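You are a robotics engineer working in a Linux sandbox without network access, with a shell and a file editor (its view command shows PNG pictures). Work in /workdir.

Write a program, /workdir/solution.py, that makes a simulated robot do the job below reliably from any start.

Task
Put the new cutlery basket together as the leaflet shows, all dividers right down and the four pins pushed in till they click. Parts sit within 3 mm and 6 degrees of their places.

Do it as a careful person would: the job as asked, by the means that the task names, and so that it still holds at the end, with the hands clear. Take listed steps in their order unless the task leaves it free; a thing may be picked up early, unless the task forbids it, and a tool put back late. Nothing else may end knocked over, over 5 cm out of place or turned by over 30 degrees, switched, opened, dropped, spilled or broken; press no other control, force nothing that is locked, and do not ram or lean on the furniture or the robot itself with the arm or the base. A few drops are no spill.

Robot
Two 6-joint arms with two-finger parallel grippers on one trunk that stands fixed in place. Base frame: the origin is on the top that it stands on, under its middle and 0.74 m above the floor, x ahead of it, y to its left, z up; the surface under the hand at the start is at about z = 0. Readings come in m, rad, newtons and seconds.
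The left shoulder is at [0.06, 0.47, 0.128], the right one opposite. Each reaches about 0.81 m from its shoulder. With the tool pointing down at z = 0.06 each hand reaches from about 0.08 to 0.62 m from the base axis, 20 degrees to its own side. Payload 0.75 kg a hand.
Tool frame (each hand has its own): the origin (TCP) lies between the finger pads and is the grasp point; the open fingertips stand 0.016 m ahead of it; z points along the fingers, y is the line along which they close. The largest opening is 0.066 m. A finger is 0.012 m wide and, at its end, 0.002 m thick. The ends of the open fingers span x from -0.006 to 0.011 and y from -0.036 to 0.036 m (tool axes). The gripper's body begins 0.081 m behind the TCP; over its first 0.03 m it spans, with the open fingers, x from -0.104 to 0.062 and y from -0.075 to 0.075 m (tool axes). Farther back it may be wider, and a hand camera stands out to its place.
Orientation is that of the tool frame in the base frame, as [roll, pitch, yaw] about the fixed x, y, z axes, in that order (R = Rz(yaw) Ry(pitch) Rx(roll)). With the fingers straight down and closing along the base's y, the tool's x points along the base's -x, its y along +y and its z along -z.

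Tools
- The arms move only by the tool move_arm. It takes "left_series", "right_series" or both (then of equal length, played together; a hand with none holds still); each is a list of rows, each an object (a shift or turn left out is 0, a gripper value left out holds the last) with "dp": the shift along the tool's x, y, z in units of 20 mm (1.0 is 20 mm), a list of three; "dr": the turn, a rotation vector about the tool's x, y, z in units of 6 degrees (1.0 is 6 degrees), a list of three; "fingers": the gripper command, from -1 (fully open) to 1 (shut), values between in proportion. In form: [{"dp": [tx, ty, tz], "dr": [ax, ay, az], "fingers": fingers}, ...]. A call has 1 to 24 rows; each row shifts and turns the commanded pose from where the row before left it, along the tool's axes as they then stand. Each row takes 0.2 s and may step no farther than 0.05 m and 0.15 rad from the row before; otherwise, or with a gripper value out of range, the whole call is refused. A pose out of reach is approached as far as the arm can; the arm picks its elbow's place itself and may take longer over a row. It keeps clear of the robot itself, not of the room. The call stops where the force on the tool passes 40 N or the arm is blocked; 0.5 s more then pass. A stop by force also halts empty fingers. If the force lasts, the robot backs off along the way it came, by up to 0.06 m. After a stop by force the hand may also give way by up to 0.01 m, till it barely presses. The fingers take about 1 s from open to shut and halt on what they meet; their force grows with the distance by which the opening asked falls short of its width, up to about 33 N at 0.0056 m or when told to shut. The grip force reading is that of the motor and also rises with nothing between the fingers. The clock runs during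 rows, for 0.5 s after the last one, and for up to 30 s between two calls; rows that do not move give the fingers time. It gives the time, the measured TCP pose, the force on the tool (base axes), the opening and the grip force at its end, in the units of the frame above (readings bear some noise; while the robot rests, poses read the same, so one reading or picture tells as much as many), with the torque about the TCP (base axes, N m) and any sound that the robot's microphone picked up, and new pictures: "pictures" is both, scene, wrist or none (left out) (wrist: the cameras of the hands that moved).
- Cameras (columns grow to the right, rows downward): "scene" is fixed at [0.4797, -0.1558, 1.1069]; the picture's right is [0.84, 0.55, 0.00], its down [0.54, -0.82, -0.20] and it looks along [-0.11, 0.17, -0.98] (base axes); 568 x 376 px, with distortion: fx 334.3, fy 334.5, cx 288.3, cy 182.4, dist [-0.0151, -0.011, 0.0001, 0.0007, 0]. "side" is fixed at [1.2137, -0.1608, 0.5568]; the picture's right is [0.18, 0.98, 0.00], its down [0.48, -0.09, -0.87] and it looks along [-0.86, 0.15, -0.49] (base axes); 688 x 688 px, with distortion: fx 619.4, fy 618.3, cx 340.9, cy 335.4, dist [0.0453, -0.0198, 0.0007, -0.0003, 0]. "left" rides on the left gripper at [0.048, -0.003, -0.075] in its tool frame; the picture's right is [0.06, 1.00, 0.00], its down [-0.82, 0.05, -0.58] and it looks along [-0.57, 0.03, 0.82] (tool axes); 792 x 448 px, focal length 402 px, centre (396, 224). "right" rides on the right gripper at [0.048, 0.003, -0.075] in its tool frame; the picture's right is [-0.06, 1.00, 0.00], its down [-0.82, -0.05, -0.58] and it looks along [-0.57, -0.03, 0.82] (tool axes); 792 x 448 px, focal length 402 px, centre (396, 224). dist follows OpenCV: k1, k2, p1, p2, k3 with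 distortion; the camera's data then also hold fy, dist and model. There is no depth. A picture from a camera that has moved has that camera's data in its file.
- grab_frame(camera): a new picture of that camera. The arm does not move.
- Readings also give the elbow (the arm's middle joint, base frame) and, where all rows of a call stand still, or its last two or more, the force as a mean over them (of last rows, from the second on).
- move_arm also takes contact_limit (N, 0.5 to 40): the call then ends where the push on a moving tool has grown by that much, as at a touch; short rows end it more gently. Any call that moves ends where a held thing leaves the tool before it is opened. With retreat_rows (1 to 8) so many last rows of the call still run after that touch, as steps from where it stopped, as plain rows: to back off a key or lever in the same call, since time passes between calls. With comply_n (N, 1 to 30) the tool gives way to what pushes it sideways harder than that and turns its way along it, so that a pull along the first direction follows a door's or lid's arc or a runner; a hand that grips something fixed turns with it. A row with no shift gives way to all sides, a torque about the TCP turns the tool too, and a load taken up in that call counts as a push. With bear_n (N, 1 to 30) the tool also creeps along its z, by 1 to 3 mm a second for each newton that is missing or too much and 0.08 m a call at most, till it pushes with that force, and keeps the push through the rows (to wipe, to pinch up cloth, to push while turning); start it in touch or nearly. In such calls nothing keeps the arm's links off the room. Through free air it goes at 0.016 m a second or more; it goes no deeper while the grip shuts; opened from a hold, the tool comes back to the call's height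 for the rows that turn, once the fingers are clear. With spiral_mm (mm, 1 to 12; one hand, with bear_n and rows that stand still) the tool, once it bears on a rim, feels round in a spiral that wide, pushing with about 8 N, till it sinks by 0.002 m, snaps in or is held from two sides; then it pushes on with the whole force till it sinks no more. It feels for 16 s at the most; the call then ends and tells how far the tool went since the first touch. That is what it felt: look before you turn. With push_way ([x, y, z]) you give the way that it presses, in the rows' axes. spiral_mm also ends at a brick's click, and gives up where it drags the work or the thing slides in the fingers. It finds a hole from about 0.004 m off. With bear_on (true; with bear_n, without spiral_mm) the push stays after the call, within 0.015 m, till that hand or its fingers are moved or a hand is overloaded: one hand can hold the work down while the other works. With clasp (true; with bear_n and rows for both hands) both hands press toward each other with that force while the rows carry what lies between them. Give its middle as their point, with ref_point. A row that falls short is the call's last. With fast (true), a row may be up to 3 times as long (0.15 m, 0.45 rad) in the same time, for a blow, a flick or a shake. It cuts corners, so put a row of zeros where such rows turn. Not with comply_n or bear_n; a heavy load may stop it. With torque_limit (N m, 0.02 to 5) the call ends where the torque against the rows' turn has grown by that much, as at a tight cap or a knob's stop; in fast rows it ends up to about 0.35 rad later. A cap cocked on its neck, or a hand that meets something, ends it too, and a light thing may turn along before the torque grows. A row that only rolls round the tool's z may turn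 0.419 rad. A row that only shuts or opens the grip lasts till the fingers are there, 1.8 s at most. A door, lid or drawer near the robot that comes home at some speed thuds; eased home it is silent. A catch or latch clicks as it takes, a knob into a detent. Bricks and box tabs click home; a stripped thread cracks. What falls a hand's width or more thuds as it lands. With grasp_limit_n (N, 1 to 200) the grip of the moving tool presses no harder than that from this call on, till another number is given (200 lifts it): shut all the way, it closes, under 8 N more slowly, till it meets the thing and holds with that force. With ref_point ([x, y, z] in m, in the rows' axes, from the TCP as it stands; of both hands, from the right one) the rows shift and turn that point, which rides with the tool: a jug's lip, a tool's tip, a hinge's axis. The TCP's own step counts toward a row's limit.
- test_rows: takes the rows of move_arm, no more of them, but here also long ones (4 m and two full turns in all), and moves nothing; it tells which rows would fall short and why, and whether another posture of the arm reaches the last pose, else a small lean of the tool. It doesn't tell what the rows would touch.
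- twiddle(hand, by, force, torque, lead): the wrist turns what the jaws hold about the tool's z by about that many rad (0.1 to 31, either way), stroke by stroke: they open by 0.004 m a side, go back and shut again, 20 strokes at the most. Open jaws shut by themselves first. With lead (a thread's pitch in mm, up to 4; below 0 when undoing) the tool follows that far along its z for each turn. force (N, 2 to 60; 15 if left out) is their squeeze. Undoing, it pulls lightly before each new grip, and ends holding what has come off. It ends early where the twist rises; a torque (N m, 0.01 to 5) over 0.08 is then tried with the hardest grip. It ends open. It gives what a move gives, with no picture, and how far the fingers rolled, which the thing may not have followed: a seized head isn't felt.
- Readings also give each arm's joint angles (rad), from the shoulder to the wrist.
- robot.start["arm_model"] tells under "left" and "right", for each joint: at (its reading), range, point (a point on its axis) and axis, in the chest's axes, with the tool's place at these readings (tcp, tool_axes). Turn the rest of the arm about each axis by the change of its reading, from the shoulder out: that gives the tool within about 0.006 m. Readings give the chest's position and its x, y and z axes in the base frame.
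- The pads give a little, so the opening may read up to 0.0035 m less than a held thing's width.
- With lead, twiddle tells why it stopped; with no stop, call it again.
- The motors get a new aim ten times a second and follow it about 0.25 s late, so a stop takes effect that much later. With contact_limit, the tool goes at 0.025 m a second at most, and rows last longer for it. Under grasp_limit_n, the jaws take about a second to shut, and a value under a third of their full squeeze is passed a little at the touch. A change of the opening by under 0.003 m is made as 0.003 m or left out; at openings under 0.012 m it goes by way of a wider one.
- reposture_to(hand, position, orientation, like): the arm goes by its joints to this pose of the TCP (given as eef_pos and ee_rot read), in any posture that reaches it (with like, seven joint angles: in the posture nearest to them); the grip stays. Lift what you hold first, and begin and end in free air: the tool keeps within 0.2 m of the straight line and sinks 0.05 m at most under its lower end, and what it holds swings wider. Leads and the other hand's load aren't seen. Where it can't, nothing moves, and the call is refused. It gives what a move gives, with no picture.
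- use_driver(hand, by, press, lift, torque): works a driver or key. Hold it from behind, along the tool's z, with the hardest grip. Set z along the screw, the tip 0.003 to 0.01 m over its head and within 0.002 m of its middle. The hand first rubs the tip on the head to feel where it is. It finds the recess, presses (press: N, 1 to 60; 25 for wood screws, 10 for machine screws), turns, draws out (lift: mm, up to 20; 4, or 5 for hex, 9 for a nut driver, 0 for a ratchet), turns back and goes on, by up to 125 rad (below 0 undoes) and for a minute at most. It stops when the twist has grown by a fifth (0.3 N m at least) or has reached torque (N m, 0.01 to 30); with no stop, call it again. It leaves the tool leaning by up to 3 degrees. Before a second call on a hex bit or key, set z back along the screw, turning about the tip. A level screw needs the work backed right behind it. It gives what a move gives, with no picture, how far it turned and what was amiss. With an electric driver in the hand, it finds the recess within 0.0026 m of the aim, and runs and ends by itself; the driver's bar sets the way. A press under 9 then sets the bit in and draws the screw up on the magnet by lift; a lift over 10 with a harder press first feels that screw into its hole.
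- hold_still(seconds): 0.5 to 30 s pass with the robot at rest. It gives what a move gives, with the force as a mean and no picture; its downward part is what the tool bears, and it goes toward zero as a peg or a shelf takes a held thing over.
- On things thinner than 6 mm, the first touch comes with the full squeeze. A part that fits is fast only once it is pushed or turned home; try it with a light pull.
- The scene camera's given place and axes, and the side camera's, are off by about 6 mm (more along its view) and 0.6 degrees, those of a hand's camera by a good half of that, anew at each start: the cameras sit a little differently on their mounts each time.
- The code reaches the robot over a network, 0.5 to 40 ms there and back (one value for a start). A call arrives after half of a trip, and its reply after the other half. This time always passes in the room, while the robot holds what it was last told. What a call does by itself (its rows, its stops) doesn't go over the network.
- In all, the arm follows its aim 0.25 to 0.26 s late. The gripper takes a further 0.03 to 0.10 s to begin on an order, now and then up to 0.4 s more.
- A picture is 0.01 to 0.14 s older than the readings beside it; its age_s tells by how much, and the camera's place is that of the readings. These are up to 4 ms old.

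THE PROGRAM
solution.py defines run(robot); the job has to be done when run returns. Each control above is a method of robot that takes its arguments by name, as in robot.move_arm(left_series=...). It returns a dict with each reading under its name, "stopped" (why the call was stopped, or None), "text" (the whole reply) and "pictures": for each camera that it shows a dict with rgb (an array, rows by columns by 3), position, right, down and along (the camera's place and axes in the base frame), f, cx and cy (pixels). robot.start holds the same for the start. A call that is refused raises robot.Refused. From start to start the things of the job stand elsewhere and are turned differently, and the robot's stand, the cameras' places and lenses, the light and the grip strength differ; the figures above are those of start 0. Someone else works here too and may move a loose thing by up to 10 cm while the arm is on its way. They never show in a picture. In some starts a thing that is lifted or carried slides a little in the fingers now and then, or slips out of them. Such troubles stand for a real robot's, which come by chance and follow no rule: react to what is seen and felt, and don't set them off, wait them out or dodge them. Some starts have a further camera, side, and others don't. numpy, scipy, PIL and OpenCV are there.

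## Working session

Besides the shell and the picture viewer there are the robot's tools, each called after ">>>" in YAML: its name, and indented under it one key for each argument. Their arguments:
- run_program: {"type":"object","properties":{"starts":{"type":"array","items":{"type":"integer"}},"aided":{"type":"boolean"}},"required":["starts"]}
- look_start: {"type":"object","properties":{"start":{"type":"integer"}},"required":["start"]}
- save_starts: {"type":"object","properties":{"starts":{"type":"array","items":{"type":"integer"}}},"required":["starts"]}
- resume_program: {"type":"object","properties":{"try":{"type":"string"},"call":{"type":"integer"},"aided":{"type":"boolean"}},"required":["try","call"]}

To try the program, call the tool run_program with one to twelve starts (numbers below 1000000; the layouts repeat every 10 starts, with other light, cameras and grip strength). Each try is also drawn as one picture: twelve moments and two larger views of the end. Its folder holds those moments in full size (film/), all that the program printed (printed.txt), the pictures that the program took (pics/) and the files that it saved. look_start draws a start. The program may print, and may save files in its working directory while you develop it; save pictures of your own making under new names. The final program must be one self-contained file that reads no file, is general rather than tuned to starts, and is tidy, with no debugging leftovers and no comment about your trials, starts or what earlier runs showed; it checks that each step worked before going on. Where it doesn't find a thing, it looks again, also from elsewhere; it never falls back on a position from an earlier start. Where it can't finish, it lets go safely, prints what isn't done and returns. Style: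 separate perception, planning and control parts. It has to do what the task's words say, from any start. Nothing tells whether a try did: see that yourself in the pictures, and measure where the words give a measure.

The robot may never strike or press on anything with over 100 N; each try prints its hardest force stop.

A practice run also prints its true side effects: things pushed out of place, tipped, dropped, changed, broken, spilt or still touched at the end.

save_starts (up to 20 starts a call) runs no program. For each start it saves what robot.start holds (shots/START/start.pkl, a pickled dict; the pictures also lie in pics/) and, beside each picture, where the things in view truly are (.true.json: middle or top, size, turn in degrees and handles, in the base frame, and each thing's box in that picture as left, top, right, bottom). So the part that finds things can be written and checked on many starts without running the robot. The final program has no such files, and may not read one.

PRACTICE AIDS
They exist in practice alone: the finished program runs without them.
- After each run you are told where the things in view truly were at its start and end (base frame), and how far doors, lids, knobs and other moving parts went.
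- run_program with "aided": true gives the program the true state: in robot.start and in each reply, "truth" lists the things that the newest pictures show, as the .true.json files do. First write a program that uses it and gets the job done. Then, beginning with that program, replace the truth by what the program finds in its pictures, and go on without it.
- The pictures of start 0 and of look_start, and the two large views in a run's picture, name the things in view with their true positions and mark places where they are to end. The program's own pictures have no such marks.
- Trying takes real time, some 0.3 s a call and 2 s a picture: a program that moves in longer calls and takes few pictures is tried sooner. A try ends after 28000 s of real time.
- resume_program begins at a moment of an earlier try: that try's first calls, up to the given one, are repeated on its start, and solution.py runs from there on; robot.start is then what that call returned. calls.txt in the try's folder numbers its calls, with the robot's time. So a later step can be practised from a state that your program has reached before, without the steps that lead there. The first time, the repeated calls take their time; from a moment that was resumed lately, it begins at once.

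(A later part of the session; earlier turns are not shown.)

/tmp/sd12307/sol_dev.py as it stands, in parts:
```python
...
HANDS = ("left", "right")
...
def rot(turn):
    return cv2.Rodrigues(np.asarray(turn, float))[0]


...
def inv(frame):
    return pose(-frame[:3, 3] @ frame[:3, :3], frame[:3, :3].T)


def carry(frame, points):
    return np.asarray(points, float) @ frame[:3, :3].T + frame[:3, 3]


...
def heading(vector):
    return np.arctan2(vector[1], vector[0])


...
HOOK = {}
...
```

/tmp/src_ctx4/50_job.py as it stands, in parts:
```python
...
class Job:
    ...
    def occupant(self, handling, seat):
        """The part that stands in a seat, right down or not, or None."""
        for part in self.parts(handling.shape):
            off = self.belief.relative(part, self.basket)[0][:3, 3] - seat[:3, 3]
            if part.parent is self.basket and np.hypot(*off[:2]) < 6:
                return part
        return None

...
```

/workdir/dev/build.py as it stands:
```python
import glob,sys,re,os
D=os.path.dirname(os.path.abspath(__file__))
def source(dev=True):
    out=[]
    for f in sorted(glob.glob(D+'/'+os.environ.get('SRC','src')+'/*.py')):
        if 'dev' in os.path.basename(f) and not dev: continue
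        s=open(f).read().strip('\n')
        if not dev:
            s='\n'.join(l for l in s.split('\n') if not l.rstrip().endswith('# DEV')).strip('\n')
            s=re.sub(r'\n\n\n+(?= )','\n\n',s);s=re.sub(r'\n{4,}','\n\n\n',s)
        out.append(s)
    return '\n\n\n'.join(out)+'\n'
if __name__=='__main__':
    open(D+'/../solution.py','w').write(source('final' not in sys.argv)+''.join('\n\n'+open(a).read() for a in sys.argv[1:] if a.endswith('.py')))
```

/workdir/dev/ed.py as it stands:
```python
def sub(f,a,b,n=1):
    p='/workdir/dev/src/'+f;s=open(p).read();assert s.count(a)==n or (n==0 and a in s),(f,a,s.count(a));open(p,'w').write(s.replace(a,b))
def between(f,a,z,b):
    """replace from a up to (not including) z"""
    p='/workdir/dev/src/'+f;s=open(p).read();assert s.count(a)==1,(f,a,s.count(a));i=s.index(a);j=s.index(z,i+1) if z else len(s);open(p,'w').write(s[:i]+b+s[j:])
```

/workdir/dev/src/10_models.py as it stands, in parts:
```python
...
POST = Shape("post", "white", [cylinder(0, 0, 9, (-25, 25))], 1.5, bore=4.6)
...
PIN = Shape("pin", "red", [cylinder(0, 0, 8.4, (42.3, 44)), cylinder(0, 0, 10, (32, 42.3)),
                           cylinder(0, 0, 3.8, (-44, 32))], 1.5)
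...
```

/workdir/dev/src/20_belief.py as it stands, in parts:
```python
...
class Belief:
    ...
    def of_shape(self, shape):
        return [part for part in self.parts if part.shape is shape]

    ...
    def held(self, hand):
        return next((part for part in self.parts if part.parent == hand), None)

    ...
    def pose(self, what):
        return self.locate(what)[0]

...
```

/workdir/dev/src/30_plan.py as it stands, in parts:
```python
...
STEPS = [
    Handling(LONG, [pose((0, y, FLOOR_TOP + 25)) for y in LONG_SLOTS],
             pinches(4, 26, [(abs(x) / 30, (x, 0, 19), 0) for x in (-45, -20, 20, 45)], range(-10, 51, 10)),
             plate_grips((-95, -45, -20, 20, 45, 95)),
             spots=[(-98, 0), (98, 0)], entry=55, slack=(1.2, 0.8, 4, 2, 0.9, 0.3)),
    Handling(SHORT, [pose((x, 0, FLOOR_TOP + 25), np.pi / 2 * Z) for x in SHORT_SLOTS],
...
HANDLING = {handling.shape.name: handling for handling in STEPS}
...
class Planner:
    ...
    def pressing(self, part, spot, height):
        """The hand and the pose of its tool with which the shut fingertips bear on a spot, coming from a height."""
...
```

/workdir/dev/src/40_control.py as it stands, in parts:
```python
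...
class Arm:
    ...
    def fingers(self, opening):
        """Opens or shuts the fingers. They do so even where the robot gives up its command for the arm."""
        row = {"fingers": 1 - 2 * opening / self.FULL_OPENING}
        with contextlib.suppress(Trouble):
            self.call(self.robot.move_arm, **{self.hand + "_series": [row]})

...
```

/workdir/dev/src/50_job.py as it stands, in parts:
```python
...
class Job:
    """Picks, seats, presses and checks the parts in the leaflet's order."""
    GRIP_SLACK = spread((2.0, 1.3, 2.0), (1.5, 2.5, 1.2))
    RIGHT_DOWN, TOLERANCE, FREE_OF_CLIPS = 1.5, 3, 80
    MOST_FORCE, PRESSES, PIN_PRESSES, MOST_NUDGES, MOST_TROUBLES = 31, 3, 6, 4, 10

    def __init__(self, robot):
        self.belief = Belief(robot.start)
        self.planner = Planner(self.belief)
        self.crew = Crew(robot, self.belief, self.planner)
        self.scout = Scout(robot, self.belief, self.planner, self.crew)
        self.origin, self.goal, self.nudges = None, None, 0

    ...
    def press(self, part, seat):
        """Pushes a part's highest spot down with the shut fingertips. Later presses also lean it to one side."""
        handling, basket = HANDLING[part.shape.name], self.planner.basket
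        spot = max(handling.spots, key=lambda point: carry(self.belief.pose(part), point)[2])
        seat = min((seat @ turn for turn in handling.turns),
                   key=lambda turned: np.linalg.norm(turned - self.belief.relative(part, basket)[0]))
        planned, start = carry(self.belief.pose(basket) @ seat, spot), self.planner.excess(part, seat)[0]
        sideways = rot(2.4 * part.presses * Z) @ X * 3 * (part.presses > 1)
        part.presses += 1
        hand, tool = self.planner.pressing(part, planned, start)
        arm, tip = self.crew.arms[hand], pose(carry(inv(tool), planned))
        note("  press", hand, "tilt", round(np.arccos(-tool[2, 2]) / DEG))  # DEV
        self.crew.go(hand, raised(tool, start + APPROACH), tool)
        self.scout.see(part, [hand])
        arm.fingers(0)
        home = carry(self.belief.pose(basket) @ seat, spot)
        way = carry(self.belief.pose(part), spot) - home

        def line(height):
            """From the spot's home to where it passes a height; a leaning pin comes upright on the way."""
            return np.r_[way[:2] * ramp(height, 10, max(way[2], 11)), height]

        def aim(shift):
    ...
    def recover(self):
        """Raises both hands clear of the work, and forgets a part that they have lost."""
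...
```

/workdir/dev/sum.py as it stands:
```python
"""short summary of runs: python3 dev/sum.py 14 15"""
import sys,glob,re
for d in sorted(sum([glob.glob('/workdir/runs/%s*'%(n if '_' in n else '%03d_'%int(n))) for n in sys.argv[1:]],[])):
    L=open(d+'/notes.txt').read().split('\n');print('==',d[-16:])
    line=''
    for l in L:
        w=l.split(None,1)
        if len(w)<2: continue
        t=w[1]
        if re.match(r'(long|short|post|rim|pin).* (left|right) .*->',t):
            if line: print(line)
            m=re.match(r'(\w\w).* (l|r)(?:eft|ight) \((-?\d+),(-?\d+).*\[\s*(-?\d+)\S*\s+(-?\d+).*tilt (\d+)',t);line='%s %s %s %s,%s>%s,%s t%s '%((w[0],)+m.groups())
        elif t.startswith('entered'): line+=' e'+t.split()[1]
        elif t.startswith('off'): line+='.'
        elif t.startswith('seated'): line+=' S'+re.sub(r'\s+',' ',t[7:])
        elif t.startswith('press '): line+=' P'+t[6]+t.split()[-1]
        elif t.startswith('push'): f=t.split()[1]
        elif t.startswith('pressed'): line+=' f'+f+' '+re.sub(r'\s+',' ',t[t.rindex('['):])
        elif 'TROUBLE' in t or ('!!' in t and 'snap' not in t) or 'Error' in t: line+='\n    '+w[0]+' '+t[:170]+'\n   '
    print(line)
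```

```bash
cd /workdir && grep -h "TROUBLE" runs/0{15,16,17,20,29,31}_*/notes.txt | sed -E 's/^[0-9\/]+ //' | cut -c1-70 | sed -E 's/[0-9]+/N/g' | sort | uniq -c | sort -rn | head -20; grep -n -E "slipped|thud|left the tool" runs/015_start20/notes.txt | cut -c1-200
```

```text
     12 TROUBLE the right arm was stopped: stopped in row N (right hand): the 
     12 TROUBLE the post in the fingers is not to be seen 
      8 TROUBLE the right arm does not reach far enough 
      8 TROUBLE no arm can bring a rim to its place 
      7 TROUBLE the fingers missed a long divider 
      7 TROUBLE a short divider does not go right down 
      6 TROUBLE no arm can bring a short divider to its place 
      6 TROUBLE a post was not found 
      4 TROUBLE a short divider was not found 
      4 TROUBLE a short divider is not where it was 
      4 TROUBLE a pin is not where it was
      3 TROUBLE the right arm brushed against something 
      3 TROUBLE the left arm was stopped: stopped in row N (left hand): the he
      3 TROUBLE a short divider does not go in 
      2 TROUBLE there is no clear way for the right arm 
      2 TROUBLE the left arm does not reach far enough 
      2 TROUBLE a post is not where it was 
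      1 TROUBLE the left camera does not make out the basket 
      1 TROUBLE the fingers missed a short divider 
      1 TROUBLE a short divider is not where it was put 
164:173 !! ['stopped in row 6 (right hand): the held thing left the tool; the commanded pose is now the measured one']
165:173 TROUBLE the right arm was stopped: stopped in row 6 (right hand): the held thing left the tool; the commanded pose is now the measured one
387:502 TROUBLE a pin has slipped out of the fingers
390:506 !! ['heard: thud']
025: observer (right) camera pose was several mm off, its basket fit ambiguous (no y edges) -> later hole-lattice alias -> divider lowered 12 mm beside guides. (NOT a shifted basket.) Fix: edge share per direction, balanced consensus, by_holes in refit, re-observe.
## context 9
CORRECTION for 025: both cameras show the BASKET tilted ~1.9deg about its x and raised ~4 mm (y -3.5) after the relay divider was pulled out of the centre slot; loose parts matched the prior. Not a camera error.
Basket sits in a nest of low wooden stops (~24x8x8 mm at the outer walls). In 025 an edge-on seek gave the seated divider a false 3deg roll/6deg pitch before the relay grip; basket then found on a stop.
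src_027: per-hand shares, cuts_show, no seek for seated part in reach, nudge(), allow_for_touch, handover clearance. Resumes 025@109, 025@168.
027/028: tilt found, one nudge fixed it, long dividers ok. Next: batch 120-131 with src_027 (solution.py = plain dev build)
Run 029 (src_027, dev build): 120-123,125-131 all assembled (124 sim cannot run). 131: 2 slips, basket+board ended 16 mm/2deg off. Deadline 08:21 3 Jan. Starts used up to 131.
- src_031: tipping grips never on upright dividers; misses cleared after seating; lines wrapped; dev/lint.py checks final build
```

```bash
cd /workdir/dev && cat > /tmp/e.py <<'EOF'
import sys; sys.path.insert(0,'/workdir/dev')
from ed import *
sub('50_job.py','''        sideways = rot(2.4 * part.presses * Z) @ X * 3 * (part.presses > 1)
        part.presses += 1
        hand, tool = self.planner.pressing(part, planned, start)
        arm, tip = self.crew.arms[hand], pose(carry(inv(tool), planned))
''','''        hand, tool = self.planner.pressing(part, planned, start)
        arm, tip = self.crew.arms[hand], pose(carry(inv(tool), planned))
        outward = heading(planned - arm.link.shoulder)
        sideways = rot((outward + 2.4 * (part.presses - 1)) * Z) @ X * 3 * (part.presses > 0)
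        part.presses += 1
''')
sub('50_job.py','''Later presses also lean it to one side."""''','''Later presses also lean it, each another way."""''')
sub('50_job.py','31, 3, 6, 4, 10','31, 3, 10, 4, 10')
EOF
python3 /tmp/e.py; grep -n "Pushes a part's highest" src/50_job.py | awk '{print length}'; cd /workdir; for s in 137 141 138 142; do echo == $s; grep -E "CHECKPOINT|^[0-9]+ (post|pin) .*->" runs/031_start$s/notes.txt | grep -A1 -E " (post|pin) " | grep -v '^--' | awk '/CHECK/{print " cp",$3; next}{printf "%s %s %s %s %s%s tilt %s",$2,$3,$4,$6,$7,$8,$(NF-1)}'; done
```

```text
123
== 137
post right (253,13,36|-135) [-135. -105.]tilt tilt 30 cp 306
post right (329,12,36|-135) [-135. 105.]tilt tilt 40 cp 346
post left (252,-82,36|-135) [135. 105.]tilt tilt 1 cp 384
post left (328,-82,36|-135) [ 135.-105.] tilt 1 cp 420
pin left (81,-167,56|-135) [-135. 105.]tilt tilt 80 cp 503
pin left (21,-166,57|-134) [-135. -105.]tilt tilt 60 cp 568
pin left (-39,-165,57|-137) [135. 105.]tilt tilt 20 cp 637
pin left (-99,-164,57|-136) [ 135.-105.] tilt 40 cp 686
== 141
post right (267,21,36|-136) [-135. 105.]tilt tilt 30 cp 300
post right (342,22,37|-135) [-135. -105.]tilt tilt 40 cp 344
post left (267,-73,37|-134) [135. 105.]tilt tilt 0 cp 413
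post left (342,-73,37|-136) [ 135.-105.] tilt 0 cp 442
pin left (97,-161,56|-134) [-135. 105.]tilt tilt 80 cp 524
pin left (37,-162,56|-135) [-135. -105.]tilt tilt 50 cp 610
pin left (-23,-162,56|-134) [135. 105.]tilt tilt 20 cp 673
pin left (-83,-162,56|-136) [ 135.-105.] tilt 30 cp 726
== 138
post right (258,13,37|-134) [-135. 105.]tilt tilt 30 cp 285
post left (335,-80,37|-136) [-135. -105.]tilt tilt 50 cp 322
post left (334,15,37|-135) [135. 105.]tilt tilt 0 cp 363
post left (135,-176,36|-134) [ 135.-105.] tilt 0 cp 391
pin left (91,-172,56|-135) [-135. 105.]tilt tilt 80 cp 452
pin right (-28,-174,56|-134) [-135. -105.]tilt tilt 40 cp 511
pin left (32,-173,56|-139) [135. 105.]tilt tilt 10 cp 555
pin left (-88,-174,56|-135) [ 135.-105.] tilt 30 cp 614
== 142
post right (258,14,37|-136) [-135. 105.]tilt tilt 30 cp 300
post left (334,14,37|-135) [-135. -105.]tilt tilt 50 cp 336
post left (257,-80,37|-135) [135. 105.]tilt tilt 0 cp 489
post left (333,-81,37|-135) [ 135.-105.] tilt 1 cp 523
pin right (-33,-166,56|-135) [-135. 105.]tilt tilt 40 cp 593
pin left (87,-167,56|-136) [-135. -105.]tilt tilt 60 cp 648
pin left (27,-166,56|-135) [135. 105.]tilt tilt 10 cp 709
pin left (-93,-166,56|-135) [ 135.-105.] tilt 40 cp 768
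```

```bash
cd /workdir/dev && python3 - <<'EOF'
import sys; sys.path.insert(0,'/workdir/dev')
from ed import *
sub('50_job.py','''"""Pushes a part's highest spot down with the shut fingertips. Later presses also lean it, each another way."""''','''"""Pushes a part's highest spot down with the shut fingertips. Each later press leans it another way."""''')
EOF
cat > x_res.py <<'EOF'
RESUME=[("031_start135",609),("031_start133",642),("031_start137",306),("031_start141",442),("031_start138",452),("031_start142",768)]
FIRST={}
def PATCH(job):
    for hand in HANDS:
        if (part:=job.belief.held(hand)):
            FIRST["n"]=sum(bool(job.planner.occupant(HANDLING[part.shape.name],s)) for s in HANDLING[part.shape.name].seats); FIRST["shape"]=part.shape
            job.crew.arms[hand].fingers(40); job.crew.arms[hand].fingers(0); job.recover()
HOOK["PATCH"]=PATCH
def STOP(job,h):
    if "shape" in FIRST: return STEPS.index(h)>STEPS.index(HANDLING[FIRST["shape"].name]) or (FIRST["shape"] is POST and sum(bool(job.planner.occupant(h,s)) for s in h.seats)>FIRST["n"] and len(job.belief.of_shape(POST))==4 and not any(p.is_astray for p in job.belief.parts))
    return sum(p.has_clicked for p in job.belief.of_shape(PIN))>=2
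EOF
cd /workdir; python3 dev/build.py dev/x_res.py; python3 dev/sum.py 031_start142 | grep " po " | cut -c1-220;  awk '$1>=336 && $1<=470' runs/031_start142/notes.txt | grep -E "off|entered|watch|lowered" | cut -c1-130 | head -50
```

```text
291 po r 258,14>-135,105 t30 ... e-9.2. S[ 0.5 -0.4 -0.4 0.1 -0.2 1.3]
324 po l 334,14>-135,-105 t50 ... e-0.3....... e-1.1.... e-0.9.... e1.0..... e-6.4. S[ 0.3 -0.6 -0. -0. -0.1 -0.5]
479 po l 257,-80>135,105 t0 .. e-7.9. S[ 0. -0. 0.1 -0.3 0.6 -0.2]
513 po l 333,-81>135,-105 t1 .. e-8.6. S[ 0.3 0.1 -0.3 0.2 0. 0.3]
340   watch right 1.8
343    off [-0.2 -1.  34.2  0.  -0.8 -0.2] 2.2 hold [-0.2 -0.   0.3 -0.   1.1 -0. ]
352    off [ 0.   0.  13.6  0.  -0.2  0.1] 2.2 hold [-0.2  0.   0.3  0.1  0.8 -0.1]
352   watch right 2.1
355    off [-0.5 -0.5 15.3 -0.1 -0.2  0.1] 0.7 hold [-0.2  0.   0.3  0.1  0.7 -0.1]
357    entered -0.3
359    off [ 2.2 -0.4 10.9  0.2  1.   0.2] 0.8 hold [ 1.1 -0.1  0.2  0.2 -0.8 -0.1]
360   watch right 2.1
362    off [ 1.1  0.3 13.8  0.3  2.9  0.3] 0.5 hold [ 0.7  0.1 -0.2  0.1 -2.2 -0.1]
372    off [ 1.4 -1.3 18.1 -0.  -0.2 -0.1] 1.1 hold [ 0.8  0.1 -0.1  0.2 -2.2 -0.1]
372   watch right 2.1
374    off [ 1.5 -1.4 18.3  0.1 -0.2 -0.2] 1.1 hold [ 0.8  0.1 -0.1  0.2 -2.2 -0.1]
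384    off [ 0.4  1.4 14.9  0.3  0.   0.3] 1.2 hold [ 0.8  0.1 -0.1  0.2 -2.3 -0.1]
394    off [-2.3 -0.1 10.6  0.  -0.9  0.1] 0.2 hold [ 0.9  0.  -0.5  0.2 -2.2 -0.1]
405    off [ 0.5 -0.7 17.6 -0.4 -1.4 -0.3] 1.0 hold [ 0.8  0.  -0.4  0.1 -2.1 -0.1]
411    entered -1.1
413    off [ 0.2  0.1  9.7  0.1 -0.6 -0.4] 0.8 hold [ 1.3 -0.1  1.   0.2 -2.1 -0.1]
414   watch right 2.1
416    off [-0.7  0.7 13.7  0.3  0.1 -0.3] 0.6 hold [ 0.6  0.1  0.2  0.2 -2.2 -0.2]
426    off [ 0.2 -0.9 16.5 -0.1 -0.1 -0.7] 1.0 hold [ 0.7  0.1 -0.1  0.2 -2.2 -0.1]
426   watch right 2.1
428    off [ 0.3 -1.  16.7 -0.  -0.  -0.7] 1.0 hold [ 0.8  0.  -0.1  0.2 -2.3 -0.1]
431    entered -0.9
433    off [ 0.7 -0.4  9.5  0.3  0.2 -0.8] 0.2 hold [ 1.   0.1  0.5  0.2 -2.2 -0.1]
434   watch right 2.1
436    off [ 0.3 -0.5 20.7  0.1 -0.1 -1. ] 0.8 hold [ 0.8  0.  -0.   0.1 -1.8 -0.1]
440    off [ 0.5  1.2 17.8  0.3 -0.1 -0.3] 0.8 hold [ 0.7  0.   0.3  0.1 -1.8 -0.1]
440   watch right 2.1
442    off [ 0.5  1.2 17.8  0.3  0.1 -0.3] 0.8 hold [ 0.7  0.   0.3  0.1 -2.  -0.1]
443    entered 1.0
445    off [ 2.1  2.4 11.   0.4  0.1 -0.1] 0.2 hold [ 0.7 -0.   1.5  0.  -1.9  0. ]
446   watch right 2.1
448    off [ 1.7  2.7 17.6  0.6  0.2 -0.2] 0.6 hold [ 0.6 -0.   1.8  0.  -1.7  0.1]
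455    off [-0.3 -1.5 17.2  0.2 -1.6 -0.8] 1.1 hold [ 0.3 -0.   1.2  0.  -1.   0. ]
455   watch right 2.1
457    off [-0.5 -1.6 17.4  0.2 -2.  -0.8] 1.1 hold [ 0.2 -0.   1.4  0.  -0.6 -0. ]
467    off [-0.1 -1.2 15.6 -0.2 -1.4 -0. ] 1.1 hold [ 0.3  0.   1.   0.1 -0.9 -0. ]
470    entered -6.4
```

>>> resume_program:
  try: "031_start135"
  call: 609

```text
start 135: the program ran to its end; ended at 848 s after 15 calls; force stops 0; side effects: none; picture: runs/032_start135/film.png
truly, at the start (base frame, m): long divider middle [0.506, -0.159, 0.037], turned -135.0 degrees; long divider middle [0.535, -0.189, 0.037], turned -135.0 degrees; long divider middle [0.565, -0.219, 0.037], turned -135.0 degrees; short divider middle [0.595, -0.248, 0.037], turned -135.0 degrees; short divider middle [0.624, -0.278, 0.037], turned -135.0 degrees; short divider middle [0.654, -0.308, 0.037], turned -135.0 degrees; basket rim middle [0.161, 0.186, 0.022], turned -135.0 degrees; corner post middle [0.221, 0.193, 0.037], turned 135.0 degrees; corner post middle [0.154, 0.126, 0.037], turned 135.0 degrees; corner post middle [0.167, 0.246, 0.037], turned 135.0 degrees; corner post middle [0.1, 0.179, 0.037], turned 135.0 degrees; locking pin middle [0.53, 0.007, 0.056], turned 135.0 degrees; locking pin middle [0.488, 0.049, 0.056], turned 135.0 degrees; locking pin middle [0.445, 0.092, 0.056], turned 135.0 degrees; locking pin middle [0.403, 0.134, 0.056], turned 135.0 degrees; basket bottom middle [0.35, -0.046, 0.042], turned 135.0 degrees
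truly, at the end (base frame, m): long divider middle [0.387, -0.01, 0.042], turned -45.0 degrees; long divider middle [0.35, -0.047, 0.042], turned -45.0 degrees; long divider middle [0.314, -0.082, 0.042], turned -45.0 degrees; short divider middle [0.303, 0.001, 0.042], turned -135.0 degrees; short divider middle [0.397, -0.093, 0.042], turned -135.0 degrees; short divider middle [0.35, -0.046, 0.042], turned -135.0 degrees; basket rim middle [0.35, -0.047, 0.116], turned -45.0 degrees; corner post middle [0.18, -0.025, 0.087], turned 121.0 degrees; corner post middle [0.371, -0.216, 0.087], turned -31.0 degrees; corner post middle [0.329, 0.123, 0.087], turned 148.0 degrees; corner post middle [0.52, -0.068, 0.087], turned -44.0 degrees; locking pin middle [0.53, 0.007, 0.056], turned 135.0 degrees; locking pin middle [0.371, -0.216, 0.094], turned 118.0 degrees; locking pin middle [0.445, 0.092, 0.056], turned 135.0 degrees; locking pin middle [0.52, -0.068, 0.094], turned -152.0 degrees; basket bottom middle [0.35, -0.046, 0.042], turned 135.0 degrees
truly, parts that move: pizza box right side turns from 90 (shut) to 0 (open) degrees: 0 at the start, 0 to 0 on the way, 0 at the end
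15 stop 
15 calls 2 pictures 1018 s
```

>>> resume_program:
  try: "031_start137"
  call: 306

```text
start 137: the program ran to its end; ended at 533 s after 54 calls; force stops 0; side effects: none; picture: runs/033_start137/film.png
truly, at the start (base frame, m): long divider middle [0.506, -0.159, 0.037], turned -135.0 degrees; long divider middle [0.535, -0.189, 0.037], turned -135.0 degrees; long divider middle [0.565, -0.219, 0.037], turned -135.0 degrees; short divider middle [0.595, -0.248, 0.037], turned -135.0 degrees; short divider middle [0.624, -0.278, 0.037], turned -135.0 degrees; short divider middle [0.654, -0.308, 0.037], turned -135.0 degrees; basket rim middle [0.161, 0.186, 0.022], turned -135.0 degrees; corner post middle [0.221, 0.193, 0.037], turned 135.0 degrees; corner post middle [0.154, 0.126, 0.037], turned 135.0 degrees; corner post middle [0.167, 0.246, 0.037], turned 135.0 degrees; corner post middle [0.1, 0.179, 0.037], turned 135.0 degrees; locking pin middle [0.53, 0.007, 0.056], turned 135.0 degrees; locking pin middle [0.488, 0.049, 0.056], turned 135.0 degrees; locking pin middle [0.445, 0.092, 0.056], turned 135.0 degrees; locking pin middle [0.403, 0.134, 0.056], turned 135.0 degrees; basket bottom middle [0.35, -0.046, 0.042], turned 135.0 degrees
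truly, at the end (base frame, m): long divider middle [0.386, -0.009, 0.042], turned -45.0 degrees; long divider middle [0.35, -0.045, 0.042], turned -45.0 degrees; long divider middle [0.314, -0.082, 0.042], turned -45.0 degrees; short divider middle [0.303, 0.001, 0.042], turned -135.0 degrees; short divider middle [0.351, -0.045, 0.042], turned -135.0 degrees; short divider middle [0.397, -0.092, 0.042], turned -135.0 degrees; basket rim middle [0.161, 0.186, 0.022], turned -135.0 degrees; corner post middle [0.221, 0.193, 0.037], turned 135.0 degrees; corner post middle [0.52, -0.066, 0.087], turned 102.0 degrees; corner post middle [0.167, 0.246, 0.037], turned 135.0 degrees; corner post middle [0.1, 0.179, 0.037], turned 135.0 degrees; locking pin middle [0.53, 0.007, 0.056], turned 135.0 degrees; locking pin middle [0.488, 0.049, 0.056], turned 135.0 degrees; locking pin middle [0.446, 0.092, 0.056], turned 135.0 degrees; locking pin middle [0.403, 0.134, 0.056], turned 135.0 degrees; basket bottom middle [0.35, -0.045, 0.042], turned 135.0 degrees
54 stop 
54 calls 14 pictures 624 s
```

>>> resume_program:
  try: "031_start138"
  call: 452

```text
start 138: the program ran to its end; ended at 1118 s after 265 calls; force stops 0; side effects: none; picture: runs/034_start138/film.png
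truly, at the start (base frame, m): long divider middle [0.506, -0.159, 0.037], turned -135.0 degrees; long divider middle [0.535, -0.189, 0.037], turned -135.0 degrees; long divider middle [0.565, -0.219, 0.037], turned -135.0 degrees; short divider middle [0.595, -0.248, 0.037], turned -135.0 degrees; short divider middle [0.624, -0.278, 0.037], turned -135.0 degrees; short divider middle [0.654, -0.308, 0.037], turned -135.0 degrees; basket rim middle [0.161, 0.186, 0.022], turned -135.0 degrees; corner post middle [0.376, 0.169, 0.037], turned 102.0 degrees; corner post middle [0.154, 0.126, 0.037], turned 135.0 degrees; corner post middle [0.167, 0.246, 0.037], turned 135.0 degrees; corner post middle [0.1, 0.179, 0.037], turned 135.0 degrees; locking pin middle [0.53, 0.007, 0.056], turned 135.0 degrees; locking pin middle [0.488, 0.049, 0.056], turned 135.0 degrees; locking pin middle [0.445, 0.092, 0.056], turned 135.0 degrees; locking pin middle [0.403, 0.134, 0.056], turned 135.0 degrees; basket bottom middle [0.35, -0.046, 0.042], turned 135.0 degrees
truly, at the end (base frame, m): long divider middle [0.387, -0.009, 0.042], turned -45.0 degrees; long divider middle [0.35, -0.045, 0.042], turned -45.0 degrees; long divider middle [0.314, -0.082, 0.042], turned -45.0 degrees; short divider middle [0.303, 0.002, 0.042], turned -135.0 degrees; short divider middle [0.35, -0.045, 0.042], turned -135.0 degrees; short divider middle [0.397, -0.093, 0.042], turned -135.0 degrees; basket rim middle [0.35, -0.046, 0.116], turned -45.0 degrees; corner post middle [0.329, 0.124, 0.087], turned 117.0 degrees; corner post middle [0.371, -0.215, 0.087], turned -29.0 degrees; corner post middle [0.52, -0.066, 0.087], turned -64.0 degrees; corner post middle [0.181, -0.024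, 0.087], turned 137.0 degrees; locking pin middle [0.181, -0.024, 0.094], turned 106.0 degrees; locking pin middle [0.52, -0.067, 0.094], turned 179.0 degrees; locking pin middle [0.372, -0.215, 0.095], turned 166.0 degrees; locking pin middle [0.329, 0.124, 0.094], turned 99.0 degrees; cutlery basket leaflet middle [0.21, -0.288, 0.133], turned 142.0 degrees
The basket is put together; all four pins clicked.
262   move right 24 (-307,293,358|-21) 
265 calls 62 pictures 1494 s
```

```bash
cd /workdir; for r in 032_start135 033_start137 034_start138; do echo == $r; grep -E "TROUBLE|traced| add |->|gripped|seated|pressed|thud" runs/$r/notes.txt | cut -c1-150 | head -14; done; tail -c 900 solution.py
```

```text
== 032_start135
15   pressed [1.  0.8 7.7] [-0.9 -1.6]
== 033_start137
15  add post (251,16,32|-135) True False
17 post right (251,16,32|-135) -> [-135. -105.] tilt 30 False
30   gripped 16.6 [ 1.  -0.4  0.5  0.1  0.6 -0.1]
54   seated [ 0.5  0.1 -0.4 -0.2  0.1 -1.1]
== 034_start138
20  traced (78,-185,59|28) [47.4 21.4 85.4]
20 pin left (78,-185,59|28) -> [ 135. -105.] tilt 31 (20, 40, array([  0.,   0.,  39.,   0., 180.,   0.]))
26 pin left (95,-174,55|35) -> [ 135. -105.] tilt 3 (20, 40, array([  0.,   0.,  39.,   0., 180.,   0.]))
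36   gripped 17.3 [ 1.6  0.1  2.2 -0.1 -0.5 -0.1]
57   seated [-0.  -0.6 46.6  0.3 -0.5 -0.4]
76   pressed [-0.8 -0.3 46.6] [0.6 0.5]
76 pin left (32,-173,56|-139) -> [-135.  105.] tilt 80 False
89   gripped 16.3 [-1.3 -0.1 -0.5  0.3 -0.8  0.3]
128   seated [-0.5  1.2 47.5 -1.7 -0.9  0.6]
150   pressed [ 2.2  1.6 46.7] [1.5 1.4]
150 pin left (-28,-174,56|-132) -> [-135. -105.] tilt 60 False
162   gripped 16.8 [-0.2 -0.6  0.7  0.6 -0.  -0.4]
188   seated [-0.7 -0.5 47.3 -0.3 -1.3  0.3]
204   pressed [-0.9  1.2 47.3] [3.9 3.9]
eturn dev_run(robot)  # DEV
    Job(robot).work()


RESUME=[("031_start135",609),("031_start133",642),("031_start137",306),("031_start141",442),("031_start138",452),("031_start142",768)]
FIRST={}
def PATCH(job):
    for hand in HANDS:
        if (part:=job.belief.held(hand)):
            FIRST["n"]=sum(bool(job.planner.occupant(HANDLING[part.shape.name],s)) for s in HANDLING[part.shape.name].seats); FIRST["shape"]=part.shape
            job.crew.arms[hand].fingers(40); job.crew.arms[hand].fingers(0); job.recover()
HOOK["PATCH"]=PATCH
def STOP(job,h):
    if "shape" in FIRST: return STEPS.index(h)>STEPS.index(HANDLING[FIRST["shape"].name]) or (FIRST["shape"] is POST and sum(bool(job.planner.occupant(h,s)) for s in h.seats)>FIRST["n"] and len(job.belief.of_shape(POST))==4 and not any(p.is_astray for p in job.belief.parts))
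    return sum(p.has_clicked for p in job.belief.of_shape(PIN))>=2
```

```bash
cd /workdir && cp -r dev/src dev/old/src_035 && python3 dev/build.py final && python3 dev/lint.py | cut -c1-160 && tail -4 solution.py && cp solution.py dev/old/final_035.py
```

```text
2590 lines 136189 chars; longest 120 over 120: 0
unused globals ['run']
unused attrs set()
no doc ['__init__', '__init__', '__init__', '__init__', 'remove_part', '__init__', '__init__', '__init__', '__init__', '__init__', 'measure']
['    def in_open(self, points):', '        return self.in_open(frame[None, :3, 3])[0] and gap > -3 * part.is_astray', '        unseen = np.vstack([unseen[self.


def run(robot):
    Job(robot).work()
```

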